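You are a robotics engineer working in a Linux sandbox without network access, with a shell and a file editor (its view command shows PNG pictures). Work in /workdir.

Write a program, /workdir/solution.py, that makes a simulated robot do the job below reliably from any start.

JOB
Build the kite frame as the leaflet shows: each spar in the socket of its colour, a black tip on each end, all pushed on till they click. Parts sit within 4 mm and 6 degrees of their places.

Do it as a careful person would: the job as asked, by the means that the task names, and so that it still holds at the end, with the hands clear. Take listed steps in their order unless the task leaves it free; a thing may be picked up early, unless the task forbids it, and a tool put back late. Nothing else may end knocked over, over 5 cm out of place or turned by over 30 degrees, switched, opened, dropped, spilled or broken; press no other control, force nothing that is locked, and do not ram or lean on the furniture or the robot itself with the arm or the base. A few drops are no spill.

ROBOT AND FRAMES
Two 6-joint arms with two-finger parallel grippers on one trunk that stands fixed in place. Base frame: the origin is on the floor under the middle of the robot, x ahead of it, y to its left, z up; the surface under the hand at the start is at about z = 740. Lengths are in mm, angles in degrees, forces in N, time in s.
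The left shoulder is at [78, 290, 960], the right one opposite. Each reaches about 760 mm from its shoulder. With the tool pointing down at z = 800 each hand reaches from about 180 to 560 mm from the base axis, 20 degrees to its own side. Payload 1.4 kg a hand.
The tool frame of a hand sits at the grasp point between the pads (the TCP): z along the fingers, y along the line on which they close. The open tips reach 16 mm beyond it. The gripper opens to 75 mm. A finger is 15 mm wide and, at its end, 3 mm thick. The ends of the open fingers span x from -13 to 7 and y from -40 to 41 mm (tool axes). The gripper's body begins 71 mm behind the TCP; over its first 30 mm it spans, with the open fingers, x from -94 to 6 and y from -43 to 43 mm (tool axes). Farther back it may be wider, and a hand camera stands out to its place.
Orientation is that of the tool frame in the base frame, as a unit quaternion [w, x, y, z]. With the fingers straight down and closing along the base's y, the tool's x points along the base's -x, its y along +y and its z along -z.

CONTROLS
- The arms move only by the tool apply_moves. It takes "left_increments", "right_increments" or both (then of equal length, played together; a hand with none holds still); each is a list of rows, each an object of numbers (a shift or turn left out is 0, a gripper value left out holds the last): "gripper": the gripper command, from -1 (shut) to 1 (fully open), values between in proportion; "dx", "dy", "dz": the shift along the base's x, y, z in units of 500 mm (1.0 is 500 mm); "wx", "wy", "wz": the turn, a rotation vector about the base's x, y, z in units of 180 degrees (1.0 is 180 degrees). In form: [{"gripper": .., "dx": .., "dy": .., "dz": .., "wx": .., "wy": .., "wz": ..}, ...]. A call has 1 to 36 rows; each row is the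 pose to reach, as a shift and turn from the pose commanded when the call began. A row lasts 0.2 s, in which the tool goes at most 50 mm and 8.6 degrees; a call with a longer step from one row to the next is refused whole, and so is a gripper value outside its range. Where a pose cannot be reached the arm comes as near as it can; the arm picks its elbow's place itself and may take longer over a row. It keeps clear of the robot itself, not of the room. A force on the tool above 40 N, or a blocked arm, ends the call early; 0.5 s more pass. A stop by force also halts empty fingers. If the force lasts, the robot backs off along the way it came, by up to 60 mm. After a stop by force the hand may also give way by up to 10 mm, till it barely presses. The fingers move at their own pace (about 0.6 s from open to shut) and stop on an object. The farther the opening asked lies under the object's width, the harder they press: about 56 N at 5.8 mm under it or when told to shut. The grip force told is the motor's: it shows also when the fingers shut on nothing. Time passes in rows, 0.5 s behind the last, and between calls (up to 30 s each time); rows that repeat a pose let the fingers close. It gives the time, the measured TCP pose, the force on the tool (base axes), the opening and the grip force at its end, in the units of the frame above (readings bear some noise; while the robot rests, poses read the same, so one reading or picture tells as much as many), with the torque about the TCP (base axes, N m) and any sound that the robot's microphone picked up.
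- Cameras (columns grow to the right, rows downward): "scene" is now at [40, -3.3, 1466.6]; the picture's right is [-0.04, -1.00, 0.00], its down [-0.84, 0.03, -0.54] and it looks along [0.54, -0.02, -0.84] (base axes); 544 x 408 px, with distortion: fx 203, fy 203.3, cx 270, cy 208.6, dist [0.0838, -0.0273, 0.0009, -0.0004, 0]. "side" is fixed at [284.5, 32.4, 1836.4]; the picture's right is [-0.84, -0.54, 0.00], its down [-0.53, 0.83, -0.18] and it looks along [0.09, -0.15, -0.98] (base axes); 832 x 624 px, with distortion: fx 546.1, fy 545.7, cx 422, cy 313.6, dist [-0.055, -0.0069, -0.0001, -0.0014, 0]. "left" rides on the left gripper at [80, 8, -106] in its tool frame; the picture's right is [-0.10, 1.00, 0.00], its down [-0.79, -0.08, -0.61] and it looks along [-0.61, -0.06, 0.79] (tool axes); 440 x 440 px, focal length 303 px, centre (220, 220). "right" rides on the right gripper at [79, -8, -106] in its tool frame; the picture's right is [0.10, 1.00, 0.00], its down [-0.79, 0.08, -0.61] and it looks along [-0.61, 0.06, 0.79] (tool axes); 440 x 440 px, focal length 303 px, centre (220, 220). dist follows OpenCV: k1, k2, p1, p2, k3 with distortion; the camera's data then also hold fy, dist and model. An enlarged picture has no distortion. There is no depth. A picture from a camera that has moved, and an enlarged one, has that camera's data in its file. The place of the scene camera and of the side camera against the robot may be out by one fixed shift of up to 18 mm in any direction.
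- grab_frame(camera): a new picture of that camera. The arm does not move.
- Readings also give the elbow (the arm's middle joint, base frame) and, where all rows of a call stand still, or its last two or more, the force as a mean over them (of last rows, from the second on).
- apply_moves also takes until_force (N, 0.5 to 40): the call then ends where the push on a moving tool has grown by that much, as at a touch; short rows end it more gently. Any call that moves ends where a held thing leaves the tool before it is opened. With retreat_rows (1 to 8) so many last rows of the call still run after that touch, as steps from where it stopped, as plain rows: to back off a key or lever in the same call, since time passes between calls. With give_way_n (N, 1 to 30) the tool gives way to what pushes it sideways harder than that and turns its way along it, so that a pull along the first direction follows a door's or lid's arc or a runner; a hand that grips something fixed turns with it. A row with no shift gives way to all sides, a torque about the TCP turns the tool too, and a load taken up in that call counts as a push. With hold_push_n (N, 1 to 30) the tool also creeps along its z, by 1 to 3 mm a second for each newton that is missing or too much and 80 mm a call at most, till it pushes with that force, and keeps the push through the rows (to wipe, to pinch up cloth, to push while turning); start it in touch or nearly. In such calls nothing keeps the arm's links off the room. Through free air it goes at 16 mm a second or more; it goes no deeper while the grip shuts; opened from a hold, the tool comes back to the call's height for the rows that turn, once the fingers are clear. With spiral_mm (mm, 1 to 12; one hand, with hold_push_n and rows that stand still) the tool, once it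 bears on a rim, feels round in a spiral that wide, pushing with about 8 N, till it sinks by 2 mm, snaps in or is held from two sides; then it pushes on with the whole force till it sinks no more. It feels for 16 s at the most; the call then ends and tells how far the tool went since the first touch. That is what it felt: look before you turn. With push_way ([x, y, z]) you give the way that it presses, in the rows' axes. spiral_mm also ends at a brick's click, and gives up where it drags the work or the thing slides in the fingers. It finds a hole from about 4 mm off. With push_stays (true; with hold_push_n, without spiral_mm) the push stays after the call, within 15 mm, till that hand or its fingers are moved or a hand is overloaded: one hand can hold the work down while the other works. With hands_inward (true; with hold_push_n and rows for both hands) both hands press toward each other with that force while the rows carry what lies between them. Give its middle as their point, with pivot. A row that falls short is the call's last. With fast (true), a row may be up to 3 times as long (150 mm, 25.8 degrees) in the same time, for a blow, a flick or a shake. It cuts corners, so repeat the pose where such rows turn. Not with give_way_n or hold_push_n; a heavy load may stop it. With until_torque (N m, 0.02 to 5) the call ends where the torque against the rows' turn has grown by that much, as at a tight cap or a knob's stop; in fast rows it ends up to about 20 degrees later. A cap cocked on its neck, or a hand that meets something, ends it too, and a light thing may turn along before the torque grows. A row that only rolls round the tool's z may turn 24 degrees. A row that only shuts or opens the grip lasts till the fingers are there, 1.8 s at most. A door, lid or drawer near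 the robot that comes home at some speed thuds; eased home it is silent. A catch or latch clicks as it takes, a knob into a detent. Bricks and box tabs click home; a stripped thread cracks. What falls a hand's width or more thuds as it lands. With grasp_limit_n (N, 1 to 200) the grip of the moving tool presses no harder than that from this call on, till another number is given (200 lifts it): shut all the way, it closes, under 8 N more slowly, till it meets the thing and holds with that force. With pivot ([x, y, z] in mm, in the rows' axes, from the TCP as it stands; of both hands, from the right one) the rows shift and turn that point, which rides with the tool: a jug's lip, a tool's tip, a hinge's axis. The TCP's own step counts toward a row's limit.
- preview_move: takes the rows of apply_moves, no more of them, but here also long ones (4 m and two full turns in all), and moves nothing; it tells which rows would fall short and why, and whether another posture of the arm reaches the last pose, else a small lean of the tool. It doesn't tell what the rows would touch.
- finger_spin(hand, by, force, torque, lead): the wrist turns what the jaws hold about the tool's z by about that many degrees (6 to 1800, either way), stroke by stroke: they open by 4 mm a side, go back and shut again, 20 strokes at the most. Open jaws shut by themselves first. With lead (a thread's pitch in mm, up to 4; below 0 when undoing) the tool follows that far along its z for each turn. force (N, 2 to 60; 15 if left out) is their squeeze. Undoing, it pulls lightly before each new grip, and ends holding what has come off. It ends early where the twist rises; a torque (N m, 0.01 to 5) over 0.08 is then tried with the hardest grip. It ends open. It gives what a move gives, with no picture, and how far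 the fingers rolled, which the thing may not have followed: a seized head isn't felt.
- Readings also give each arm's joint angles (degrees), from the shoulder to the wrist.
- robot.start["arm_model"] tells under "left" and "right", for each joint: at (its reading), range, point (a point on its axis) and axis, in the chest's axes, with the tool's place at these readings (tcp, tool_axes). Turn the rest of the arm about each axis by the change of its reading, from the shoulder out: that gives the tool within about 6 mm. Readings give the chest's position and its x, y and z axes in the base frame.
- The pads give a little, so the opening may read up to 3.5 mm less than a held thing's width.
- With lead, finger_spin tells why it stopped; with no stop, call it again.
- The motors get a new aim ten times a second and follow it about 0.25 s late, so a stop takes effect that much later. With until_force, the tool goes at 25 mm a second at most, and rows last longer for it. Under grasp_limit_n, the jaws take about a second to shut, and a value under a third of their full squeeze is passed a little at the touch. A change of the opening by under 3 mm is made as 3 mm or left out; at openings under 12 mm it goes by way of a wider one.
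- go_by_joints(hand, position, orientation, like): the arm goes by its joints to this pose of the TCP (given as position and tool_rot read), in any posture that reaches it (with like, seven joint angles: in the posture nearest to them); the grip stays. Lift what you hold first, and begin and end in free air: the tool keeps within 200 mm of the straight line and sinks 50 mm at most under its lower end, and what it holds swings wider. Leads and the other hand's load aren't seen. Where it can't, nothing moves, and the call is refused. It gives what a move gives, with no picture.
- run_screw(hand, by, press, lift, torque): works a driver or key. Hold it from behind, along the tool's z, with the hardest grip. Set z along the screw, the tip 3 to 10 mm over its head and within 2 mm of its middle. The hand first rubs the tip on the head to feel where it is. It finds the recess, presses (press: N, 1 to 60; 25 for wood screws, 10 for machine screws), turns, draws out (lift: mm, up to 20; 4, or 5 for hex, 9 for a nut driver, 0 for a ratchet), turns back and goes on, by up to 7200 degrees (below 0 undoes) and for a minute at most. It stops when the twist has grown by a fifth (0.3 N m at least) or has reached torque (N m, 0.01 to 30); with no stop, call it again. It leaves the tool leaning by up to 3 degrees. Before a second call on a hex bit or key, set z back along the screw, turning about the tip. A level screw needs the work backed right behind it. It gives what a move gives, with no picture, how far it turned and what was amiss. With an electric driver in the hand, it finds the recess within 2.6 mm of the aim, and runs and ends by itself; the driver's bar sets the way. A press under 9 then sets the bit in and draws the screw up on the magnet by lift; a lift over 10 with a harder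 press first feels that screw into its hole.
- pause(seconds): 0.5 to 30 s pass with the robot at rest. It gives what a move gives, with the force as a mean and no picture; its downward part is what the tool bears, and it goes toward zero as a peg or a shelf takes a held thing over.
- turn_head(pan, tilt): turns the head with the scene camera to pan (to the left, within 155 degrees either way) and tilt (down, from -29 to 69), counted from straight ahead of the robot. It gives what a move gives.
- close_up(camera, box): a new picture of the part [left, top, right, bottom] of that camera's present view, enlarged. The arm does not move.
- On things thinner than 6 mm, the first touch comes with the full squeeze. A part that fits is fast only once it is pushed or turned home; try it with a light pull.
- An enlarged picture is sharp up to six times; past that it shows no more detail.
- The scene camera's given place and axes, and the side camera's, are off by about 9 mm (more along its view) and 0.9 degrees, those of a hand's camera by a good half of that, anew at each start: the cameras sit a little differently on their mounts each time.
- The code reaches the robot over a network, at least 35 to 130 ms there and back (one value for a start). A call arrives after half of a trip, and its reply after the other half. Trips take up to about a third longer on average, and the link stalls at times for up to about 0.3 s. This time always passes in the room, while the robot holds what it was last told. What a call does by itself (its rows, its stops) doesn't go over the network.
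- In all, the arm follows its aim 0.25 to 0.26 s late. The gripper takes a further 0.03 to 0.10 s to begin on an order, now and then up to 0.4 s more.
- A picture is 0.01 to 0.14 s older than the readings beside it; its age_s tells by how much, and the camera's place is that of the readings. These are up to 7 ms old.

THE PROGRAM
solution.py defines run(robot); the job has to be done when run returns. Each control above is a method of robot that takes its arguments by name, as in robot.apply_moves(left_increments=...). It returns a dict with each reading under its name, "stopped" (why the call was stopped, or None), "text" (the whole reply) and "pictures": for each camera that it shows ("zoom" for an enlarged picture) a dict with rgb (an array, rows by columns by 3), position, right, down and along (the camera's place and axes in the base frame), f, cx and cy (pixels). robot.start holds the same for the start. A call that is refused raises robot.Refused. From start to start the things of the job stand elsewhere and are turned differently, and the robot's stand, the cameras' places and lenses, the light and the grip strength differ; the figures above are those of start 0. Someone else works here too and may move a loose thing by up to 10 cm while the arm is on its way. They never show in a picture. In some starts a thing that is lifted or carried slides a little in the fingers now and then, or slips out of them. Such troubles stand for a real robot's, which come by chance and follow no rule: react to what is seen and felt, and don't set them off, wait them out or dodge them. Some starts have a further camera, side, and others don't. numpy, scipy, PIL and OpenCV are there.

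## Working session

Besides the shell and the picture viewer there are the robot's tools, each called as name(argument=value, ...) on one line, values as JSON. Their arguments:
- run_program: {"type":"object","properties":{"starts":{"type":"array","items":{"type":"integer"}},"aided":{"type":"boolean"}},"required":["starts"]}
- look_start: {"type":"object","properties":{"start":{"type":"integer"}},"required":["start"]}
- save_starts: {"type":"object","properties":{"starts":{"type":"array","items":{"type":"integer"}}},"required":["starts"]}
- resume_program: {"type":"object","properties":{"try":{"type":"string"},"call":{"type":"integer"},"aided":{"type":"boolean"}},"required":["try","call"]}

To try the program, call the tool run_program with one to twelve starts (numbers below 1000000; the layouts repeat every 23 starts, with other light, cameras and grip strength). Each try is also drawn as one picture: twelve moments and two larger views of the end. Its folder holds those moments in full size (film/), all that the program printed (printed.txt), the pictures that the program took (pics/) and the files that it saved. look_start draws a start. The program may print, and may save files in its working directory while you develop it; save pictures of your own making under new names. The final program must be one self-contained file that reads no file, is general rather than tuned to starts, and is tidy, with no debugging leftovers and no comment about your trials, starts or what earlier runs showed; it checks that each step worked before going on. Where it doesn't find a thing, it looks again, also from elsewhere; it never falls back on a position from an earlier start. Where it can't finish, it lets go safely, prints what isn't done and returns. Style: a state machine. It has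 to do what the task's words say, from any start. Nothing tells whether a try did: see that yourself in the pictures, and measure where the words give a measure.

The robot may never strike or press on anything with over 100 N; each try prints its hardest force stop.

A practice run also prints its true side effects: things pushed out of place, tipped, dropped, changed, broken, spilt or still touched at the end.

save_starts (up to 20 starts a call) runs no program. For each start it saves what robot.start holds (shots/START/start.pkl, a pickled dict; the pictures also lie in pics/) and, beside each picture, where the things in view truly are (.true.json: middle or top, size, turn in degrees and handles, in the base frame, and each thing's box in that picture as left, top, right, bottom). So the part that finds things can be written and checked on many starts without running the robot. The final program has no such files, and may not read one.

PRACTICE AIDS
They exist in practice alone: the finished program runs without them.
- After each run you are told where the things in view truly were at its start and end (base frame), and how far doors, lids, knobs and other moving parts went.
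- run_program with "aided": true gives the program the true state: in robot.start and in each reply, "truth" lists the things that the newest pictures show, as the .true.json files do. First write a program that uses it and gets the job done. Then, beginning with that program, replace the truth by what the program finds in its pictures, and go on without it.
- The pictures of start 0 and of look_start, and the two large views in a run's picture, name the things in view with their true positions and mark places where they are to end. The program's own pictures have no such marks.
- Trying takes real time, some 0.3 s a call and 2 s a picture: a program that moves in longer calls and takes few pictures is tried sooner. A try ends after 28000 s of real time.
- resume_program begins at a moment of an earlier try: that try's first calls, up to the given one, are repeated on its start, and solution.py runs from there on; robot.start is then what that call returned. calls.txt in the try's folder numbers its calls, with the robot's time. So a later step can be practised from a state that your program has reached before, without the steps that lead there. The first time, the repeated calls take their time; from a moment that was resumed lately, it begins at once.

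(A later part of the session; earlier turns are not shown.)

```bash
cd /workdir/dev; cat l_fit.py
```

```text
    # ................................................................. fitting a part
    def gauge(self, hand, view=None, spread=8):
        """Sees how the load sits in the fingers; tells whether that is still near its working grasp."""
        part, T = hand.load, hand.T @ hand.load_pose
        sort = SORTS[part.sort]
        view = view or self.rig.look(hand, np.array([[*place(T, sort.middle), sort.radius + spread]]))
        fit = track(view, SHAPES[part.name], T, spread, spread, [hand.fingers()])
        if fit.support < SURE:
            return False
        hand.load_pose = inverse(hand.T) @ fit.T
        meant = inverse(WORKING[part.sort].T)
        return (np.linalg.norm(hand.load_pose[:3, 3] - meant[:3, 3]) < 9
                and angle_between(hand.load_pose[:3, 0], meant[:3, 0]) < 15)

    def seat_pose(self):
        return self.holder.T @ self.seat

    def gap(self):
        """The part's origin as seen from its seat: along the axis and across it."""
        return place(inverse(self.seat_pose()), (self.fitter.T @ self.fitter.load_pose)[:3, 3])

    def lined_up(self, along, aside=(0, 0, 0)):
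        """The tool pose that has the part on the seat's axis, that far in front of the seat."""
        seat, part = self.seat_pose(), self.fitter.T @ self.fitter.load_pose
        aligned = pose(swing(part[:3, 0], seat[:3, 0]) @ part[:3, :3], place(seat, along * EX + aside))
        return aligned @ inverse(self.fitter.load_pose)

    def sight(self, spread, tilt, apart=True):
        """Measures the seat, and the part too while they are apart, in one picture of the fitting hand."""
        hand, step, seat = self.fitter, self.steps[0], self.seat_pose()
        sort = SORTS[step[0]]
        view = self.rig.look(hand, np.array([[*place(hand.T @ hand.load_pose, sort.middle / 2), sort.radius * 0.7],
                                             [*place(seat, -20 * EX), 24 + spread]]))
        if apart and not self.gauge(hand, view, 4):
            raise Trouble('the part has shifted in the fingers')
        frame = seat @ inverse(seat_in_frame(*step))
        others = [hand.fingers(), (SHAPES[hand.load.name], hand.T @ hand.load_pose),
                  (finger_shape(self.holder.width), frame @ inverse(self.holder.load_pose))]
        name, expected = ('cross', frame) if step[0] == 'spar' else ('end', seat)
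        fit = track(view, SHAPES[name], expected, spread, tilt, others)
        if fit.support < SURE:
            raise Trouble('the seat is not seen')
        self.seat = inverse(self.holder.T) @ fit.T @ inverse(expected) @ seat

    def present(self):
        """Holds the frame out, and brings the part to where its camera sees the seat."""
        rig, holder, fitter, step = self.rig, self.holder, self.fitter, self.steps[0]
        for hand in (fitter, holder):
            if not self.gauge(hand):
                hand.working = False
                raise Trouble(f'the {hand.load.name} does not sit right in the fingers')
        frame, part = posture(*step)
        held = frame @ inverse(holder.load_pose)
        if holder.body().margins(holder.arm.joints(held), fitter.body().at(fitter.q))[6:8].min() < 25:
            self.park(fitter)
        rig.travel(holder, held, settle=True)
        part = holder.T @ inverse(held) @ part @ shift(-PLUG_LENGTH if step[0] == 'spar' else 8)
        rig.travel(fitter, part @ inverse(fitter.load_pose) @ BACK, settle=True)
        self.seat = holder.load_pose @ seat_in_frame(*step)
        self.sight(40 if step[0] == 'spar' else 50, 14)
        rig.slide(fitter, self.lined_up(20) @ BACK, self.lined_up(20), stride=14)
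        rig.close_in(fitter, self.lined_up(14), self.lined_up(2))
        print('      closed', self.gap())
        return self.align

    def align(self):
        """Steers the part onto the seat's axis. After a miss it aims nearer or farther, which a picture tells least."""
        for attempt in range(8):
            self.sight(6 if attempt else 10, 4)
            eye = place(inverse(self.seat_pose()) @ self.fitter.T, self.fitter.mount[:3, 3])
            aside = unit(eye * (0, 1, 1)) * (0, 2.5, -2.5, 5, -5)[self.misses % 5]
            gap, part = self.gap() - aside, self.fitter.T @ self.fitter.load_pose
            if (attempt and gap[0] < 10 and np.hypot(*gap[1:]) < 0.9 + 0.15 * attempt
                    and angle_between(part[:3, 0], self.seat_pose()[:3, 0]) < 2 + 0.3 * attempt):
                return self.insert
            self.rig.close_in(self.fitter, self.lined_up(7, aside), self.lined_up(-5, aside))
            print('      closed', self.gap() - aside)
        raise Trouble('the part does not settle in line')

    def creep(self, distance, stride, shaking=True):
        """Moves the part along the seat's axis in steps, shaking after each so that nothing sticks."""
        hand, count = self.fitter, int(np.ceil(abs(distance) / stride))
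        start, way = hand.arm.tool(hand.aim), self.seat_pose()[:3, 0]
        shake = (0, *SEATING[hand.load.sort].shake * shaking)
        aims = [hand.arm.joints(shift(*(way * distance * (i + 1) / count)) @ start, nearest=True) for i in range(count)]
        self.rig.play({hand: [aim + size * DEAD_BAND for aim in aims for size in shake]}, strict=False)

    def insert(self):
        """Slides the part in without force; it has to stop at the seat's depth, and to be seen on its axis."""
        depth = SEATING[self.fitter.load.sort].depth
        self.rig.heard.clear()
        self.creep(-self.gap()[0] - 11, 3, shaking=False)
        print('crossed', self.gap())
        self.creep(-12, 6)
        print('in', self.gap())
        if -depth - 5 < self.gap()[0] < -depth / 2:
            self.sight(14, 4, apart=False)
            print('seen', self.gap())
            if np.hypot(*self.gap()[1:]) < 5:
                return self.press
        self.misses += 1
        if self.misses % 5 == 0:
            raise Trouble('the part does not find its seat')
        self.creep(34, 17)
        return self.align

    def press(self):
        """Both hands push toward each other, harder each time, until all that was loose has clicked."""
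        holder, fitter, step, heard = self.holder, self.fitter, self.steps[0], self.rig.heard
        for force in SEATING[step[0]].forces:
            seat, part = holder.T @ holder.load_pose @ seat_in_frame(*step), fitter.T @ fitter.load_pose
            rise, rest = np.linspace(0, 1, 3 + force // 3), {hand: hand.aim for hand in (holder, fitter)}
            ramp = np.concatenate([rise[1:-1], rise[::-1]])[:, None]
            if not self.rig.play({holder: holder.aim + ramp * holder.push(force * seat[:3, 0], seat[:3, 3]),
                                  fitter: fitter.aim + ramp * fitter.push(-force * part[:3, 0], part[:3, 3])}, strict=False):
                self.rig.play({hand: np.linspace(hand.aim, rest[hand], len(rise))[1:] for hand in rest}, strict=False)
            print('press', force, self.gap(), dict(heard))
            if heard['snap'] + heard['click'] > heard['pop']:
                break
        return self.test

    def test(self):
        """Draws the fitting hand back a little: a part that is fast takes the frame along."""
        before = self.gap()[0]
        self.creep(27, 14)
        print('pull', self.gap())
        if self.gap()[0] - before > 8:
            raise Trouble('the part is not fast')
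        self.creep(-18, 18)
        return self.release

    def release(self):
        hand = self.fitter
        self.fitted.append(self.steps[0])
        self.troubles, self.misses, self.seat, opening, hand.load = 0, 0, None, WORKING[hand.load.sort].opening, None
        self.rig.grip(hand, opening)
        self.rig.slide(hand, hand.T @ BACK, stride=12)
        self.park(hand)
        return self.choose

    # ....................................................... troubles, and the end
    def recover(self):
        """Notes what has slipped out, and takes the hands away from the frame and the table."""
        rig, fitter = self.rig, self.fitter
        hands = (fitter, self.holder)
        for hand in hands:
            if hand.load and hand.width < 2:
                part, hand.load = hand.load, None
                part.T, part.known, part.laid = hand.T @ hand.load_pose, False, False
                part.T[2, 3] += LYING_Z - part.spot[2]
                self.loose.append(part)
        if self.seat is not None:
            if fitter.load and self.holder.load and self.gap()[0] < 8 and np.hypot(*self.gap()[1:]) < 25:
                before = self.gap()[0]
                self.creep(max(20, 14 - before), 10)
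                if before < -8 and self.gap()[0] - before < 8:
                    self.creep(before - 14, 18)
                    return self.release
            self.seat = None
            rig.slide(fitter, fitter.T @ BACK, stride=12, slack=40)
            self.park(fitter)
        for hand in hands:
            if hand.body().margins(hand.q, hand.body().at(hand.q))[0] < -5:
                rig.slide(hand, *way_out(hand.body(), hand.T), slack=40)
        return self.survey if self.missing() else self.calibrate if self.uncalibrated else self.choose

    def give_up(self):
        """Lays down what the hands hold, as well as can be done."""
        for step in (self.recover, *[self.lay] * 2):
            self.hand, self.user = self.fitter if self.fitter.load else self.holder, None
            try:
                if self.hand.load or step == self.recover:
                    step()
            except (Trouble, self.rig.robot.Refused) as trouble:
                print(f'while letting go: {trouble}')

    def finish(self):
        for hand in self.rig.hands.values():
            try:
                self.park(hand)
            except (Trouble, self.rig.robot.Refused) as trouble:
                print(f'the {hand.name} hand is not parked: {trouble}')
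        undone = [f'{colour} spar' if sort == 'spar' else f'tip of the {colour} spar' for sort, colour in self.steps]
        print('Not done: ' + ', '.join(undone) if undone else 'The kite frame is built.')


def run(robot):
    Job(robot).run()
```

```bash
cd /workdir/dev; cat c_parts.py d_shapes.py e_vision.py
```

```text
# ------------------------------------------------------------------- parts
# A spar's origin is its plug's end, a tip's its mouth; x runs from there along the part.
# The cross's origin is where the sockets' axes meet, with x through the blue socket and z through the fin.
SPAR_LENGTH = {'yellow': 116.0, 'blue': 241.0, 'green': 161.0, 'red': 161.0}
BETWEEN_RIBS = {'yellow': 57.0, 'blue': 56.0, 'green': 69.0, 'red': 69.0}  # where its rest leaves a spar free
SOCKET_YAW = {'blue': 0.0, 'red': 90.0, 'yellow': 180.0, 'green': 270.0}
SOCKET_MOUTH, PLUG_LENGTH, TIP_DEPTH = 32.0, 16.0, 12.0
LEAFLET = [('spar', colour) for colour in SPAR_LENGTH] + [('tip', colour) for colour in SPAR_LENGTH]

Sort = collections.namedtuple('Sort', 'middle radius lying')
SORTS = {'cross': Sort(np.array([0.0, 0, 4]), 36.0, 10.0),
         'spar': Sort(np.array([27.0, 0, 0]), 32.0, 4.8),
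         'tip': Sort(np.array([13.0, 0, 0]), 16.0, 7.0)}
END_FOR_END = pose(turn(EZ, 180), 2 * SORTS['tip'].middle)


def seat_in_frame(sort, colour):
    """Where a part meets the frame: a socket's mouth or a spar's free end, with x pointing outward."""
    return pose(turn(EZ, SOCKET_YAW[colour])) @ shift(SOCKET_MOUTH + (sort == 'tip') * (SPAR_LENGTH[colour] - PLUG_LENGTH))


def ball_row(start, end, radius, spacing):
    count = int(np.ceil(np.linalg.norm(np.subtract(end, start)) / spacing)) + 1
    return np.column_stack([np.linspace(start, end, count), np.full(count, float(radius))])


def frame_balls(fitted):
    balls = [[[0, 0, 5, 18]]]
    for colour in SOCKET_YAW:
        end = seat_in_frame('tip', colour)[:3, 3]
        balls.append([[*(23 * unit(end)), 10]])
        if ('spar', colour) in fitted:
            balls.append(ball_row(40 * unit(end), end - 4 * unit(end), 6, 18))
        if ('tip', colour) in fitted:
            balls.append([[*(end + 2 * unit(end)), 10]])
    return np.vstack(balls)


def upright(sort, T):
    """A round part's pose with its z as near to the vertical as its axis allows."""
    return T if sort == 'cross' else pose(axes_along(T[:3, 0]), T[:3, 3])


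class Part:
    """A spar (named by its colour), a tip, or the cross with all that is fitted to it."""

    def __init__(self, name, spot, fitted=()):
        self.name, self.sort = name, name if name in SORTS else 'spar'
        self.T = pose(None, spot - SORTS[self.sort].middle)
        self.known = False  # a hand's camera has seen how it is turned
        self.laid = False  # a hand has put it on the bare table
        self.awkward = False  # the fitting hand cannot get it, so it is fetched while both hands are free
        self.fumbles = 0  # picks that have failed; after them other grasps are tried
        self.fitted = fitted

    @property
    def spot(self):
        return place(self.T, SORTS[self.sort].middle)

    def balls(self):
        if self.sort == 'cross':
            return frame_balls(self.fitted)
        if self.sort == 'tip':
            return np.array([[7.0, 0, 0, 9], [19, 0, 0, 9]])
        return ball_row([4, 0, 0], [SPAR_LENGTH[self.name] - 4, 0, 0], 6, 18)

# ------------------------------------------------- shapes as a camera sees them
class Shape:
    """Convex solids, each of one kind of surface, and the rims and sides of those that are round."""

    def __init__(self):
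        self.solids, self.rims, self.sides = [], [], []

    def block(self, kind, corners):
        planes = np.unique(ConvexHull(corners).equations.round(4), axis=0)
        self.solids.append((kind, planes))
        return self

    def box(self, kind, low, high):
        return self.block(kind, np.array(list(itertools.product(*zip(low, high))), float))

    def lathe(self, kind, profile, T=np.eye(4), rims=True):
        """Adds a body of revolution about the x of T; the profile lists (distance along, radius)."""
        angles = np.linspace(0, 2 * np.pi, 24, endpoint=False)
        for (s0, r0), (s1, r1) in zip(profile, profile[1:]):
            if s1 > s0:
                self.block(kind, place(T, [[s, r * np.cos(a), r * np.sin(a)]
                                           for s, r in ((s0, r0), (s1, r1)) for a in angles]))
                if s1 - s0 > 1.2:
                    self.sides.append((kind, T, s0, r0, s1, r1))
        self.rims += [(kind, T, s, r) for s, r in profile if rims]
        return self

    def edges(self, eye, spacing):
        """Points on the rims and on the sides' outlines as seen from `eye`, with tangents and kinds."""
        points, tangents, kinds = [], [], []

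        def add(kind, T, local, along):
            points.append(place(T, local))
            tangents.append(unit(along) @ T[:3, :3].T)
            kinds.extend([kind] * len(local))

        for kind, T, s, r in self.rims:
            a = np.linspace(0, 2 * np.pi, max(8, int(2 * np.pi * r / spacing)), endpoint=False)
            add(kind, T, np.column_stack([s + 0 * a, r * np.cos(a), r * np.sin(a)]),
                np.column_stack([0 * a, -np.sin(a), np.cos(a)]))
        for kind, T, s0, r0, s1, r1 in self.sides:
            x, y, z = place(inverse(T), eye)
            cosine = (r0 + (r1 - r0) * (x - s0) / (s1 - s0)) / max(np.hypot(y, z), 1e-6)
            count = max(1, round((s1 - s0) / spacing))
            for sign in (-1, 1) if abs(cosine) < 1 else ():
                a = np.arctan2(z, y) + sign * np.arccos(cosine)
                start, end = (np.array([s, r * np.cos(a), r * np.sin(a)]) for s, r in ((s0, r0), (s1, r1)))
                part = (np.arange(count)[:, None] + 0.5) / count
                add(kind, T, start + part * (end - start), np.tile(end - start, (count, 1)))
        return np.vstack(points), np.vstack(tangents), np.array(kinds)


def cast(bodies, rays):
    """What rays from the origin meet first among (shape, pose) pairs: its kind and its distance."""
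    nearest, kinds = np.full(len(rays), np.inf), np.full(len(rays), 'nothing')
    for shape, T in bodies:
        eye, ways = inverse(T)[:3, 3], rays @ T[:3, :3]
        for kind, planes in shape.solids:
            slope = ways @ planes[:, :3].T
            slope[slope == 0] = 1e-12
            reach = -(planes[:, :3] @ eye + planes[:, 3]) / slope
            enter = np.where(slope < 0, reach, 0).max(1)
            hit = (enter < np.where(slope > 0, reach, np.inf).min(1)) & (enter < nearest)
            nearest[hit], kinds[hit] = enter[hit], kind
    return kinds, nearest


def cross_shape():
    shape = Shape().box('white', (-13, -13, -10), (13, 13, 10)).box('white', (-11, -4, 10), (11, 4, 24))
    for colour, yaw in SOCKET_YAW.items():
        shape.lathe(colour, [(13, SOCKET_RADIUS), (SOCKET_MOUTH, SOCKET_RADIUS), (SOCKET_MOUTH, 5.4)],
                    pose(turn(EZ, yaw)))
    return shape


def spar_shape(colour):
    shape = Shape().lathe(colour, PLUG_PROFILE)
    return shape.lathe('wood', [(PLUG_PROFILE[-1][0], 3.0), (95, 3.0)], rims=False)


def finger_shape(opening):
    """Both fingers, a little too large, as things that hide others."""
    shape = Shape()
    corners = np.array([[8, 0, 17], [-4, 0, 17], [8, 4, 17], [-4, 4, 17], [8, 0, -48], [8, 26, -48],
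                        [-72, 0, -48], [-72, 20, -48]], float) + [0, opening / 2 - 0.3, 0]
    shape.block('finger', corners).block('finger', corners * [1, -1, 1])
    return shape.box('finger', (-94, -68, -80), (6, 68, -48))


SOCKET_RADIUS = 8.5
PLUG_PROFILE = [(0, 2.1), (1.5, 3.4), (16, 3.4), (16, 5.0), (27, 5.0), (27, 3.1), (56, 3.1)]
TIP_PROFILE = [(0, 4.95), (0, 6.55), (0.5, 7.0), (16.5, 7.0), (18, 4.2), (20, 4.2), (21.5, 7.0), (24.5, 6.5), (26, 3.0)]
END_PROFILE = [(-70, 3.0), (-1.2, 3.0), (0, 1.9)]
SHAPES = {colour: spar_shape(colour) for colour in SPAR_LENGTH}
SHAPES.update(cross=cross_shape(), tip=Shape().lathe('black', TIP_PROFILE), end=Shape().lathe('wood', END_PROFILE))
del SHAPES['end'].rims[0], SHAPES['tip'].rims[2]  # these do not show as edges

# ------------------------------------------------------------------ vision
TABLE_TINT = np.array([0.20, -0.37])
PLAIN = {'wood': 0, 'black': 3}  # kinds that stand out by sharp edges rather than by colour, and how far these lie outside


def step(x):
    return 1 / (1 + np.exp(-np.clip(x, -30, 30)))


def sample(image, pixels):
    """Interpolated values of an image at a two-dimensional array of pixel positions."""
    return cv2.remap(image, np.asarray(pixels, np.float32), None, cv2.INTER_LINEAR, borderMode=cv2.BORDER_REPLICATE)


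def table_tint(rgb):
    """The table top's red and blue against its green, as logarithms, in a picture that shows it."""
    values = np.log(np.asarray(rgb, float).reshape(-1, 3) + 1)
    tint = values[:, [0, 2]] - values[:, [1]]
    wood = (np.abs(tint - TABLE_TINT) < (0.2, 0.15)).all(1) & (values[:, 1] > 4)
    return np.median(tint[wood], axis=0) if wood.mean() > 0.03 else TABLE_TINT


class View:
    """A picture without distortion, with its camera's pose and what kind of surface each pixel shows."""

    def __init__(self, picture, tint, offset=(0, 0, 0)):
        axes = np.column_stack([picture['right'], picture['down'], picture['along']])
        self.T = pose(Rotation.from_matrix(axes).as_matrix(), np.add(picture['position'], offset))
        self.rgb = np.asarray(picture['rgb'], np.float32)
        self.f, self.centre = float(picture['f']), np.array([picture['cx'], picture['cy']], float)
        self.size = np.array(self.rgb.shape[1::-1])
        self.tint, self.maps = tint, {}

    def project(self, points):
        """Pixels of points given in the camera's own frame."""
        return self.centre + self.f * points[..., :2] / np.maximum(points[..., 2:], 1.0)

    def rays(self, pixels):
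        return unit(np.concatenate([(pixels - self.centre) / self.f, np.ones_like(pixels[..., :1])], -1))

    def inside(self, pixels, border=0):
        return ((pixels >= border) & (pixels <= self.size - 1 - border)).all(-1)

    def balanced(self, blur):
        """The picture, blurred and freed of its camera's colour cast."""
        return cv2.GaussianBlur(self.rgb, (0, 0), blur) * np.exp(np.insert(TABLE_TINT - self.tint, 1, 0)).astype(np.float32)

    def kind(self, name):
        """How surely each pixel shows the named kind of surface, from 0 to 1."""
        if not self.maps:
            r, g, b = np.log(self.balanced(0.9) + 2).transpose(2, 0, 1)
            dim = np.log(self.balanced(1.4) + 2)
            warmth, redness = dim[..., 0] - dim[..., 2], dim[..., 0] - dim[..., 1]
            wood = step((r - b - 0.33) / 0.04) * step((g - b - 0.15) / 0.04) * step((0.95 - g + b) / 0.08)
            self.maps = {
                'red': step((r - g - 0.72) / 0.08),
                'green': step((g - r - 0.25) / 0.08) * step((g - b - 0.1) / 0.05),
                'blue': step((b - r - 0.25) / 0.08) * step((b - g - 0.1) / 0.05),
                'yellow': step((g - b - 0.9) / 0.08) * step((0.6 - r + g) / 0.05),
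                'wood': wood * step((0.42 - np.abs(r - g)) / 0.03) * step((r - g - 0.03) / 0.03),
                'black': step((0.42 - np.abs(warmth)) / 0.04) * step((0.22 - np.abs(redness)) / 0.04)
                * step((4.85 - dim[..., 1]) / 0.1),
                'table': step((TABLE_TINT.sum() + 0.085 - 2 * redness + warmth) / 0.02) * step((warmth - 0.3) / 0.04),
                'brown': step((redness - 0.33) / 0.03) * step((4.6 - dim[..., 1]) / 0.1)}
        return self.maps[name]


class Outline:
    """The edges of a shape that a view should show, the shape standing at T in the camera's frame."""

    def __init__(self, view, shape, T, others):
        scale = view.f / max(T[2, 3], 30.0)
        points, tangents, kinds = shape.edges(inverse(T)[:3, 3], max(1.0, 5 / scale))
        self.points, self.tangents = points, tangents
        pixels, normals = self.seen(view, T)
        bodies = [(shape, T)] + list(others)
        clear = cast(bodies, view.rays(pixels))[1] > np.linalg.norm(place(T, points), axis=1) - 0.7
        gap = max(2.0, 0.3 * scale) * normals
        behind, ahead = (cast(bodies, view.rays(pixels + sign * gap))[0] for sign in (-1, 1))
        keep = clear & ((behind == kinds) | (ahead == kinds)) & (behind != 'finger') & (ahead != 'finger')
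        self.points, self.kinds = points[keep], kinds[keep]
        self.tangents = (tangents * np.where(behind == kinds, 1, -1)[:, None])[keep]
        self.outer = (behind != ahead)[keep]
        self.plain = self.outer | (self.kinds == 'black')  # the edges that a picture should show clearly

    def seen(self, view, T):
        """Pixels of the edge points and their normals, which point out of the shape."""
        points = place(T, self.points)
        pixels = view.project(points)
        along = unit(view.project(points + 0.1 * self.tangents @ T[:3, :3].T) - pixels)
        return pixels, along[:, ::-1] * [1, -1]


def find_edges(view, outline, T, reach):
    """The likeliest edge within `reach` pixels of each outline point: its pixel, normal and certainty."""
    pixels, normals = outline.seen(view, T)
    scale = view.f / max(T[2, 3], 30.0)
    pad = int(max(6, 3.5 * scale)) if 'black' in outline.kinds else 6  # the rim of a black part mirrors the table
    steps = np.arange(-int(reach) - 1 - pad, int(reach) + 2 + pad)
    lines = pixels[:, None] + steps[:, None] * normals[:, None]
    along = normals[:, None, ::-1] * [1, -1] * np.clip(0.7 * scale, 3, 6)
    colours = np.mean([sample(view.rgb, lines + k * along) for k in np.linspace(-1, 1, 7)], axis=0)
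    own = np.zeros(lines.shape[:2], np.float32)
    for kind in set(outline.kinds):
        own[outline.kinds == kind] = sample(view.kind(kind), lines[outline.kinds == kind])

    def at(values, offset):
        return values[:, pad + offset:values.shape[1] - pad + offset]

    slope = (at(colours, 1) - at(colours, -1)) - 0.2 * (at(colours, 4) - at(colours, -4))
    sharp = np.linalg.norm(slope, axis=2) / (at(colours, 0).mean(2) + 40)
    grain = np.clip(3 * np.percentile(sharp, 35), 0.025, 0.07)
    inner, outer = np.max([at(own, -depth) for depth in range(3, pad + 1, 3)], axis=0), at(own, 3)
    fits = np.where(outline.outer[:, None], inner * (1 - outer), 0.6 * inner * outer)
    fits = np.where((outline.kinds == 'wood')[:, None], at(own, -3) * (1 - 0.3 * outer), fits)
    fits = np.where((outline.kinds == 'black')[:, None], inner * (1 - 0.25 * outer), fits)
    peak = (sharp >= np.roll(sharp, 1, 1)) & (sharp >= np.roll(sharp, -1, 1)) & view.inside(at(lines, 0), 4)
    peak[:, [0, -1]] = False
    certainty = peak * fits * sharp ** 3 / (sharp ** 3 + grain ** 3)
    steps = steps[pad:-pad]
    best = (certainty * np.exp(-0.7 * (steps / reach) ** 2)).argmax(1).clip(1, len(steps) - 2)
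    rows = np.arange(len(best))
    before, here, after = (sharp[rows, best + k] for k in (-1, 0, 1))
    offset = steps[best] + np.clip(0.5 * (after - before) / np.maximum(2 * here - before - after, 1e-6), -1, 1)
    return pixels + offset[:, None] * normals, normals, certainty[rows, best]


def nudged(T, change):
    """A pose shifted and turned about its own origin by six numbers (mm, radians)."""
    return pose(rot(change[3:]) @ T[:3, :3], T[:3, 3] + change[:3])


def difference(A, B):
    return np.concatenate([A[:3, 3] - B[:3, 3], rotvec(A[:3, :3] @ B[:3, :3].T)])


def fit_edges(view, outline, T, prior, weight, reaches):
    """Draws a pose onto the picture's edges; gives it with its information matrix and its support."""
    for reach in reaches:
        targets, normals, certainty = find_edges(view, outline, T, reach)
        for _ in range(3):
            points = place(T, outline.points)
            pixels = view.project(points)
            miss = ((targets - pixels) * normals).sum(1)
            pull = np.column_stack([normals * view.f, -(normals * (pixels - view.centre)).sum(1)]) / points[:, 2:]
            J = np.hstack([pull, np.cross(points - T[:3, 3], pull)])
            spread = max(0.7, 0.25 * reach)
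            trust = certainty / (1 + (miss / spread) ** 2) / spread ** 2
            information = J.T @ (trust[:, None] * J)
            T = nudged(T, np.linalg.solve(information + weight, J.T @ (trust * miss) - weight @ difference(T, prior)))
    counted = outline.plain & view.inside(pixels, 5)
    support = (certainty * (np.abs(miss) < 1.6))[counted].sum() / max((0.55 + 0.45 * outline.outer)[counted].sum(), 25)
    return T, information, support


def edge_fields(view, kinds, blur, stride, margin):
    """Per kind of surface, two thinned-out maps that tell where its edges run and which way they face."""
    fields = {}
    for kind in kinds:
        if kind in PLAIN:
            light = np.log(cv2.GaussianBlur(view.rgb.mean(2), (0, 0), 1.0) + 40)
            light -= cv2.GaussianBlur(light, (0, 0), 2.5)
            slope = (cv2.Sobel(light, -1, 1, 0) + 1j * cv2.Sobel(light, -1, 0, 1)) / 8
            near = cv2.dilate(view.kind(kind), np.ones((int(PLAIN[kind] * blur) * 2 + 5,) * 2))
            field = slope ** 2 / (np.abs(slope) ** 2 + 0.005 ** 2) * near / 3
        else:
            field = (cv2.Sobel(view.kind(kind), -1, 1, 0) + 1j * cv2.Sobel(view.kind(kind), -1, 0, 1)) / -8
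        pair = cv2.GaussianBlur(np.dstack([field.real, field.imag]).astype(np.float32), (0, 0), blur) * 2.5 * blur
        pair = np.dstack([np.clip(pair, -1, 1), np.full(pair.shape[:2], -0.2, np.float32)])[::stride, ::stride]
        fields[kind] = np.pad(pair, ((margin, margin), (margin, margin), (0, 0)))
    return fields


def rough_poses(view, outline, prior, spread, tilt):
    """For each of some distances, the pose near the prior whose outline, slid over the picture, matches it best."""
    middle = place(prior, outline.points.mean(0))
    scale = view.f / middle[2]
    blur = float(np.clip(0.6 * scale, 2.0, 6.0))
    stride = int(blur)
    span = int(min(spread * scale, 260) / stride) + 1
    chosen = np.flatnonzero(outline.plain)
    chosen = chosen[::len(chosen) // 70 + 1]
    fields = edge_fields(view, set(outline.kinds[chosen]), blur, stride, 2 * span)
    offsets = np.arange(-span, span + 1) * stride
    penalty = 0.08 * (offsets[:, None] ** 2 + offsets ** 2) / (spread * scale) ** 2
    ray, found = unit(middle), collections.defaultdict(list)
    for spin, depth in itertools.product(np.linspace(-tilt, tilt, 2 * int(tilt / 3.5) + 3), (-0.6, 0, 0.6)):
        R = turn(ray, spin)
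        T = pose(R, middle + depth * min(spread, 25) * ray - R @ middle) @ prior
        pixels, normals = outline.seen(view, T)
        score = np.zeros((2 * span + 1, 2 * span + 1), np.float32)
        for i in chosen:
            field, (nx, ny) = fields[outline.kinds[i]], normals[i]
            u, v = np.round(pixels[i] / stride).astype(int) + span
            window = field[max(v, 0):v + 2 * span + 1, max(u, 0):u + 2 * span + 1]
            if min(u, v) >= 0 and window.shape[:2] == score.shape:
                facing = (nx * nx - ny * ny, 2 * nx * ny) if outline.kinds[i] in PLAIN else (nx, ny)
                score += window @ np.array([*facing, 1], np.float32)
        score = score / len(chosen) - penalty - 0.02 * (spin / tilt) ** 2
        v, u = np.unravel_index(score.argmax(), score.shape)
        towards = view.rays(view.project(middle) + [offsets[u], offsets[v]])
        found[depth].append((score[v, u], pose(None, (towards - ray) * np.linalg.norm(middle)) @ T))
    return [max(poses, key=lambda item: item[0])[1] for poses in found.values()], blur


Fit = collections.namedtuple('Fit', 'T information support')
SURE = 0.45  # the share of an outline that has to lie on edges for a thing to count as seen


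def track(view, shape, expected, spread, tilt, others=()):
    """Finds a shape within about `spread` mm and `tilt` degrees of where it is expected (base frame)."""
    to_camera = inverse(view.T)
    prior = to_camera @ expected
    others = [(other, to_camera @ T) for other, T in others]
    if prior[2, 3] < 30:
        return Fit(expected, np.zeros((6, 6)), 0.0)
    outline = Outline(view, shape, prior, others)
    if outline.outer.sum() < 8:
        return Fit(expected, np.zeros((6, 6)), 0.0)
    weight = np.diag(np.repeat([3 / spread, 3 / np.radians(tilt)], 3) ** 2)
    starts, blur = rough_poses(view, outline, prior, spread, tilt)
    fits = []
    for T in starts:
        for reaches in ((3 * blur, 2 * blur), (1.5 * blur, 4), (3, 2.5)):
            outline = Outline(view, shape, T, others)
            if outline.outer.sum() < 8:
                break
            T, information, support = fit_edges(view, outline, T, prior, weight, reaches)
        else:
            fits.append(Fit(view.T @ T, information, support))
    return max(fits, key=lambda fit: fit.support, default=Fit(expected, np.zeros((6, 6)), 0.0))
```

```bash
cd /workdir/dev; cat g_motion.py h_plans.py
```

```text
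# ------------------------------------------------------------ planning moves
LEVERS = np.array([450.0, 450.0, 400.0, 250.0, 220.0, 150.0])  # mm of travel per radian of each joint
FRONT_X, NEAREST_WALL = 700.0, 480.0
PLATE_X, PLATE_Z = 158.0, 865.0  # the front and the top of the plate that carries the arms
POSTS = np.array([[60.0, 300, 70], [60, -300, 70], [0, 0, 55]])  # x, y and radius of the robot's columns


class Hand:
    """One arm: what it reads, what it was last told, and what it carries."""

    def __init__(self, name, start):
        joints = np.array(start['arm_model'][name]['point'])
        self.name, self.arm = name, Arm(np.add(start['chest position'], [*joints[0, :2], joints[1, 2]]))
        self.read(start)
        self.mount = inverse(self.T) @ View(start['pictures'][name], TABLE_TINT).T
        self.camera_error, self.wall = np.zeros(3), NEAREST_WALL
        self.aim, self.lead, self.opening = self.q, np.zeros(6), self.width
        self.load, self.load_pose, self.working = None, None, False  # working: the load is held fit for fitting

    def read(self, reply):
        w, x, y, z = reply[self.name + '_tool_rot']
        self.T = pose(Rotation.from_quat([x, y, z, w]).as_matrix(), reply[self.name + '_position'])
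        self.q = self.arm.joints(self.T, nearest=True)
        self.width = reply[self.name + '_gripper_width']

    def increments(self, rows):
        """Rows of joint angles as the robot takes them: shifts and turns from the pose last told."""
        told, units = self.arm.tool(self.aim), np.repeat([500, np.pi], 3)
        return [dict(zip(('dx', 'dy', 'dz', 'wx', 'wy', 'wz'), (difference(T, told) / units).tolist()),
                     gripper=min(self.opening / 37.5 - 1, 1.0)) for T in self.arm.tool(np.array(rows))]

    def body(self):
        load = None if self.load is None else carry(self.load_pose, self.load.balls())
        return Body(self, max(self.width, self.opening), load)

    def fingers(self):
        return finger_shape(self.width), self.T

    def push(self, force, point):
        """How far the joints' aims must lead for the tool to push with that force at that point."""
        twist = np.cross(point - self.T[:3, 3], force)
        return self.arm.jacobian(self.q).T @ np.concatenate([force, twist]) / STIFFNESS


class Body:
    """An arm with its hand and load, covered by balls that allow for the error of the readings."""

    def __init__(self, hand, opening, load=None):
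        self.arm, self.side, self.wall = hand.arm, SIDE[hand.name], hand.wall
        self.balls = hand_balls(opening, self.side)
        self.far = len(self.balls) - 1  # the camera and the load can meet the hand's own arm
        if load is not None:
            self.balls = np.vstack([self.balls, load])
        self.balls[:, 3] += 0.07 * np.linalg.norm(self.balls[:, :3], axis=1)

    def at(self, q):
        """The balls of hand and load, those of the links, and the line that the robot itself keeps clear."""
        _, elbow, wrist, hand, T = self.arm.chain(q)
        line = np.stack([elbow, (elbow + wrist) / 2, (elbow + 3 * wrist) / 4, wrist, hand], -2)
        return carry(T, self.balls), link_balls(self.arm, q), np.concatenate([line, 0 * line[..., :1]], -1)

    def margins(self, q, other):
        """What is left to the clutter, the leaflet, the walls, the robot and the joints' limits; `other` is from at()."""
        room, q = joint_room(q), np.nan_to_num(q)
        own, links, line = self.at(q)
        x, y, z, r = np.moveaxis(np.concatenate([own, links[..., :10, :]], -2), -1, 0)
        posts = np.linalg.norm(own[..., None, :2] - POSTS[:, :2], axis=-1) - POSTS[:, 2] - own[..., 3:]
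        return np.stack([(z - r).min(-1) - CLUTTER_Z, FRONT_X - (x + r).max(-1),
                         (np.where(y * self.side > 0, self.wall, NEAREST_WALL) - np.abs(y) - r).min(-1),
                         np.minimum(x - r + 120, np.maximum(x - r - PLATE_X, z - r - PLATE_Z)).min(-1), posts.min((-1, -2)),
                         ball_gap(own[..., self.far:, :], links[..., 5:, :]),
                         ball_gap(np.concatenate([own, links], -2), np.concatenate(other[:2], -2)) - 8,
                         ball_gap(line, other[2]) - 170, 4 * (room - 3)], -1)


def plan_path(body, start, goal, other, random):
    """Joint waypoints from start to goal that keep their margins, or None; grows a tree from each end."""
    least = np.minimum(body.margins(np.array([start, goal]), other).min(0), 0) - 2

    def length(a, b):
        return np.linalg.norm((a - b) * LEVERS, axis=-1)

    def advance(a, b):
        """How far the straight way from a to b is clear, from 0 to 1."""
        parts = np.linspace(0, 1, int(length(a, b) / 14) + 2)
        clear = (body.margins(a + parts[:, None] * (b - a), other) >= least).all(1)
        return 1.0 if clear.all() else parts[max(clear.argmin() - 2, 0)]

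    def grow(tree, target):
        nearest = int(length(np.array([q for q, _ in tree]), target).argmin())
        part = advance(tree[nearest][0], target)
        if part > 0:
            tree.append((tree[nearest][0] + part * (target - tree[nearest][0]), nearest))
        return part

    def branch(tree):
        nodes, index = [], len(tree) - 1
        while index is not None:
            q, index = tree[index]
            nodes.append(q)
        return nodes

    if advance(start, goal) == 1:
        return [goal]
    trees = [[(start, None)], [(goal, None)]]
    for attempt in range(700):
        first, second = trees[attempt % 2], trees[1 - attempt % 2]
        target = start + random.random() * (goal - start) + random.normal(size=6) * min(60 + attempt, 300) / LEVERS
        if grow(first, target) > 0 and grow(second, first[-1][0]) == 1:
            break
    else:
        return None
    path = branch(trees[0])[::-1] + branch(trees[1])[1:]
    for _ in range(25):
        i, j = sorted(random.integers(len(path) - 1, size=2))
        a, b = (path[k] + random.random() * (path[k + 1] - path[k]) for k in (i, j))
        if i < j and advance(a, b) == 1:
            path[i + 1:j + 1] = [a, b]
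    return path[1:]


def joint_rows(arm, start, waypoints, stride):
    """Waypoints with so many points between them that no row goes farther than `stride` mm or 8 degrees."""
    rows = []
    for a, b in zip([start] + list(waypoints), waypoints):
        poses = arm.tool(np.linspace(a, b, 9))
        distance, angle = np.max([pose_gap(A, B) for A, B in zip(poses, poses[1:])], axis=0) * 8
        rows += list(np.linspace(a, b, int(max(distance / stride, angle / 8)) + 2)[1:])
    return rows


# ------------------------------------------------------------ driving the robot
DEAD_BAND = np.radians([0.25, 0.8, -1.0, 0.5, 0.4, 0.5])
WOBBLE = (3, -2.6, 2.2, -1.9, 1.6, -1.3, 1, -0.7, 0.4, 0)  # a dying shake that works the friction out of the joints
SHIVER = (2, -1.7, 1.4, -1.1, 0.8, -0.5, 0)
TREMOR = (1.3, -1.3, 1, -0.7, 0)  # gentle enough for the end of a long spar
EASE = (0.35, 0.6, 0.8, 0.93, 1, 1)


class Trouble(Exception):
    """A step has not worked."""


class Rig:
    """The robot: moves in joint space, and pictures as views."""

    def __init__(self, robot):
        self.robot, self.random, self.heard = robot, np.random.default_rng(1), collections.Counter()
        self.hands = {name: Hand(name, robot.start) for name in SIDE}
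        self.tints = {name: table_tint(picture['rgb']) for name, picture in robot.start['pictures'].items()}
        self.fixed = {name: View(picture, self.tints[name]) for name, picture in robot.start['pictures'].items()
                      if name not in SIDE}

    def other(self, hand):
        return self.hands[OTHER[hand.name]]

    def play(self, paths, strict=True):
        """Plays rows of joint angles for one or both hands; tells whether all of them were reached."""
        whole, count = True, max(len(rows) for rows in paths.values())
        for first in range(0, count, 36):
            chunks = {hand: rows[first:first + 36] for hand, rows in paths.items()}
            reply = self.robot.apply_moves(**{hand.name + '_increments': hand.increments(rows) for hand, rows in chunks.items()})
            self.heard.update(re.findall(r'snap|click|pop', ' '.join(re.findall(r'heard: .*', reply['text']))))
            for hand in self.hands.values():
                hand.read(reply)
            short = [int(row) for rows in re.findall(r'as the arm can: row ([\d, ]+)', reply['text']) for row in rows.split(',')]
            for hand, rows in chunks.items():
                hand.aim = rows[min(short) - 1] if short and len(paths) > 1 else rows[-1]  # two hands stop at a short row
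                if reply['stopped'] or (len(paths) == 1 and len(rows) in short):
                    hand.aim, hand.lead = hand.q, np.zeros(6)
            whole &= not (reply['stopped'] or short)
            if strict and not whole:
                raise Trouble(f"a move was cut short: {reply['stopped'] or 'out of reach'}")
            if any(hand.load and hand.width < 2 for hand in self.hands.values()):
                raise Trouble('a part has slipped from the fingers')
            if reply['stopped']:
                break
        return whole

    def follow(self, hand, waypoints, stride, shake, learn):
        """Goes through joint waypoints and shakes in at the last; `learn` is how much of the miss to make up for."""
        rows = joint_rows(hand.arm, hand.aim, [q + hand.lead for q in waypoints], stride)
        rows += joint_rows(hand.arm, rows[-1], [rows[-1] + size * DEAD_BAND for size in shake], 48)
        self.play({hand: [within_limits(row, 0.3) for row in rows]})
        hand.lead = hand.lead + learn * (waypoints[-1] - hand.q)

    def slide(self, hand, *poses, stride=20, shake=(), learn=0.0, slack=4.0):
        """Moves the tool in straight lines through the poses, which it may miss by `slack` mm for want of reach."""
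        waypoints = []
        for A, B in zip((hand.arm.tool(hand.aim - hand.lead),) + poses, poses):
            count = int(max(np.divide(pose_gap(A, B), (stride, 6)))) + 1
            for T in (blend(A, B, (i + 1) / count) for i in range(count)):
                waypoints.append(within_limits(hand.arm.joints(T, nearest=True), 1))
                if pose_gap(hand.arm.tool(waypoints[-1]), T)[0] > slack:
                    raise Trouble('a pose is out of reach')
        self.follow(hand, waypoints, 1.2 * stride, shake, learn)

    def close_in(self, hand, T, beyond):
        """Comes to a pose from behind, so that each joint's friction is taken up for going on toward `beyond`."""
        goal = hand.arm.joints(T, nearest=True)
        onward = hand.arm.joints(beyond, nearest=True) - goal
        slack = np.sign(onward) * np.abs(DEAD_BAND)
        back, end = goal + hand.lead - 2 * slack - 0.7 * onward, goal + hand.lead + slack
        rows = joint_rows(hand.arm, hand.aim, [back, back], 25) + [back + part * (end - back) for part in EASE]
        self.play({hand: rows})
        hand.lead = hand.lead + 0.85 * (goal - hand.q)

    def travel(self, hand, T, settle=False):
        """Takes the tool through free air to a pose."""
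        goal, body, other = within_limits(hand.arm.joints(T, nearest=True), 4), hand.body(), self.other(hand)
        other, path = other.body().at(other.q), None
        if body.margins(goal, other)[2:].min() > -18:
            path = plan_path(body, hand.aim - hand.lead, goal, other, self.random)
        if path is None:
            raise Trouble('there is no clear way')
        self.follow(hand, path, 40, WOBBLE if settle else (), 0.8 * settle)

    def grip(self, hand, opening):
        hand.opening = opening
        self.play({hand: [hand.aim] * 2})

    def covers(self, margin):
        """Balls over both arms and their loads."""
        balls = np.vstack([balls for hand in self.hands.values() for balls in hand.body().at(hand.q)[:2]])
        return balls + [0, 0, 0, margin]

    def close_up(self, camera, box):
        picture = self.robot.close_up(camera=camera, box=[int(edge) for edge in box])['pictures']['zoom']
        hand = self.hands.get(camera)
        return View(picture, self.tints[camera], hand.T[:3, :3] @ hand.camera_error if hand else (0, 0, 0))

    def look(self, hand, balls=None):
        """A picture of a hand's camera, enlarged as far as it still shows the balls."""
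        if balls is None:
            picture = self.robot.grab_frame(camera=hand.name)['pictures'][hand.name]
            return View(picture, self.tints[hand.name], hand.T[:3, :3] @ hand.camera_error)
        whole = View(self.robot.start['pictures'][hand.name], TABLE_TINT)
        points = place(inverse(hand.T @ shift(*hand.camera_error) @ hand.mount), balls[:, :3])
        pixels, reach = whole.project(points), whole.f * balls[:, 3:] / np.maximum(points[:, 2:], 30)
        low, high = (pixels - reach).min(0).clip(0, whole.size), (pixels + reach).max(0).clip(0, whole.size)
        side = int(np.clip((high - low).max(), 100, whole.size.min()))
        corner = np.round((low + high - side) / 2).clip(0, whole.size - side)
        return self.close_up(hand.name, [*corner, *(corner + side)])


# ------------------------------------------------------- grasps and postures
Grasp = collections.namedtuple('Grasp', 'T opening width press')


def grasp_at(point, yaw, pitch, below, opening, width, press=0.0, roll=0.0):
    """A grasp at a point of a part, the fingers ending `below` mm under it; a pitch below 0 reaches farther."""
    sine, cosine = np.sin(np.radians(pitch)), np.cos(np.radians(pitch))
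    depth = FINGER_END - (below - max(-5 * sine, 6 * sine)) / cosine
    axes = turn(EZ, yaw) @ turn(EX, roll) @ DOWN @ turn(EY, pitch)
    return Grasp(pose(axes, point) @ shift(-2, 0, -depth), opening, width, press)


# The grasps for fitting. Plug and mouth point to the camera's side, and the fingers are pressed onto
# the table or the hub, so that the depth of the grasp is known.
WORKING = {'cross': grasp_at([0, 0, 18], 0, 0, 8, 26, 7.0, 3),
           'spar': grasp_at([40, 0, 0], 0, 15, 4.8, 24, 4.8, 4),
           'tip': grasp_at([12, 0, 0], 0, 10, 7, 30, 12.8, 4)}


def fetching_grasps(name, aside):
    """The grasps that take a part from its rest, each with its cost; `aside` shifts them along a spar."""
    for pitch, roll, yaw in itertools.product((10, 0, -10, -20, -28, -35, -41, -47), (0, 10, -10, 20, -20), (0, 180)):
        cost = abs(pitch) / 3 + abs(roll) * 0.7
        if name == 'cross' and roll == 0:
            yield cost, grasp_at([0, 0, 18], yaw, pitch, 8, 26, 7.0, 1)
        elif name in SPAR_LENGTH:
            yield cost + yaw / 18, grasp_at([BETWEEN_RIBS[name] + aside + (3 if yaw else -3), 0, 0], yaw, pitch, 7.5, 24, 4.8, 0, roll)
        elif name == 'tip':
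            yield cost, grasp_at([13, 0, 0], yaw + 90, pitch, 6.5, 42, 25.0 + abs(roll) / 15, 0, roll)
            yield cost + 15, grasp_at([10, 0, 0], yaw, pitch, 3.5, 26, 12.8, 0, roll)


def laying(T, width):
    """The grasp by which a part is laid down; a flat one is raised a little, to keep the camera off the table."""
    return Grasp(T @ pose(turn(EY, max(0.0, -38 - np.degrees(np.arcsin(T[2, 0]))))), width + 18, width, 0)


def approach(sort, T, grasp):
    """The tool's poses for a far look, a near look and the grasp itself; T may be a stack."""
    far = grasp.T.copy()
    far[:3, 3] = SORTS[sort].middle - far[:3, :3] @ [5, 0, 100]
    return T @ far, T @ grasp.T @ shift(z=-22), shift(z=-grasp.press) @ T @ grasp.T


def way_out(body, T):
    """From a tool pose at the table: straight up, on until clear of all clutter, and back from the leaflet."""
    x, _, z, r = carry(T, body.balls).T
    inward = 20 * unit((body.arm.base - T[:3, 3])[:2]) * (joint_room(body.arm.joints(shift(z=60) @ T)) < 15)
    up = shift(*inward, max(40.0, CLUTTER_Z + 6 - (z - r).min())) @ T
    return shift(z=14) @ T, up, shift(x=min(0.0, FRONT_X - (x + r).max() - inward[0])) @ up


def way_back(T):
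    """From a tool pose at the table, with open fingers: off the part, then up."""
    return T @ shift(z=-25), shift(z=45) @ T @ shift(z=-25)


def spare(body, tools, other):
    """For stacks of tool poses at the table: the degrees left in the joints, or -90 where the arm does not fit."""
    q = body.arm.joints(tools)
    camera = carry(tools, body.balls[body.far:body.far + 1])[..., 0, :]
    fits = (body.margins(q, other)[..., 2:].min(-1) >= 0) & (camera[..., 2] - camera[..., 3] > TABLE_Z)
    return np.where(fits, joint_room(q), -90.0)


def pick_spare(hand, part, grasp, other):
    tools = approach(part.sort, part.T, grasp)
    body = Body(hand, grasp.opening)
    return spare(body, np.array(tools + way_out(body, tools[2])), other).min()


def plan_lay(table, distances, part, uses):
    """The best bare spot for a part: its score and pose, or None. A use is (hand, grasp, the other arm)."""
    x, y, yaw = np.meshgrid(np.arange(200, 640, 20), np.arange(-480, 481, 20), np.radians(np.arange(0, 360, 15)))
    poses = np.tile(shift(z=TABLE_Z + SORTS[part.sort].lying), (x.size, 1, 1))
    poses[:, :3, :3], poses[:, 0, 3], poses[:, 1, 3] = axis_turns(2, yaw.ravel()), x.ravel(), y.ravel()
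    score = np.zeros(len(poses))
    for hand, grasp, _ in uses:
        joints = np.min([joint_room(hand.arm.joints(T)) for T in approach(part.sort, poses, grasp)[::2]], axis=0)
        poses, score = poses[joints > 7], (score + np.minimum(joints, 25))[joints > 7]
    room = table.room(distances, carry(poses, part.balls()))
    for hand, grasp, _ in uses:
        room = np.minimum(room, table.room(distances, carry(poses @ grasp.T, Body(hand, grasp.opening).balls)) + 5)
    score += np.minimum(room, 45) + 0.2 * np.minimum(room, 80)
    for batch in np.array_split(np.argsort(-score)[:3000], 30):
        good = room[batch] > -12
        for hand, grasp, other in uses:
            body = Body(hand, grasp.opening, carry(inverse(grasp.T), part.balls()))
            far, _, tool = approach(part.sort, poses[batch], grasp)
            good &= (spare(body, tool, other) > 7) & (spare(body, shift(z=70) @ tool, other) > 5)
            for T in (far, *way_back(tool)):
                good &= spare(Body(hand, grasp.opening), T, other) > 4
        if good.any():
            return score[batch[good.argmax()]], poses[batch[good.argmax()]]
    return None


def viewpoint(hand, spot, distance, other, aside=0):
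    """A tool pose from which the hand's camera sees a spot, as steeply as the reach allows, or None."""
    azimuth = np.degrees(np.arctan2(*(spot - hand.arm.base)[1::-1]))
    for pitch, yaw in itertools.product(range(10, -51, -10), (0, 40, -40, 80, -80)):
        R = turn(EZ, azimuth + yaw) @ DOWN @ turn(EY, pitch)
        T = pose(R, spot - R @ [aside, 0, distance])
        q = hand.arm.joints(T)
        if joint_room(q) > 8 and Body(hand, 75).margins(q, other).min() >= 0:
            return T
    return None


# Postures in which the two arms, the frame and the part keep clear of each other, for the left hand holding
# the frame: the hub's place, the yaw, pitch and roll of the seat, and the right hand's roll about the seat.
POSTURES = {('spar', 'yellow'): (487, 186, 840, -91, -29, 0, 85),
            ('spar', 'blue'): (315, 18, 843, -32, -4, -51, 98),
            ('spar', 'green'): (432, 64, 832, -51, -9, 0, 61),
            ('spar', 'red'): (315, 14, 931, -24, -7, -57, 109),
            ('tip', 'yellow'): (489, 199, 919, -94, -21, 12, 72),
            ('tip', 'blue'): (356, 120, 847, -56, -6, 2, 44),
            ('tip', 'green'): (346, 145, 852, -40, -5, -1, 53),
            ('tip', 'red'): (355, -100, 909, -36, -18, -35, 87)}
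Seating = collections.namedtuple('Seating', 'depth forces shake')
SEATING = {'spar': Seating(PLUG_LENGTH, (19, 23, 26), SHIVER), 'tip': Seating(TIP_DEPTH, (23, 25, 27), TREMOR)}
BACK = shift(z=-55)
FRAME_PARK = pose(turn(EZ, 35), (330, 305, 845))


def posture(sort, colour):
    """The frame's pose for a step, and that of the part when it just meets its seat."""
    *hub, yaw, pitch, roll, part_roll = POSTURES[sort, colour]
    frame = pose(turn(EZ, yaw) @ turn(EY, pitch) @ turn(EX, roll) @ turn(EZ, -SOCKET_YAW[colour]), hub)
    return frame, frame @ seat_in_frame(sort, colour) @ pose(turn(EX, part_roll))


def parking(hand):
    """Where a hand waits, out of the other's way and the cameras'."""
    if hand.name == 'left' and hand.load and hand.load.sort == 'cross':
        return FRAME_PARK @ WORKING['cross'].T
    side = SIDE[hand.name]
    return pose(turn(EZ, -10 * side) @ DOWN, (250, 400 * side, 960))
```

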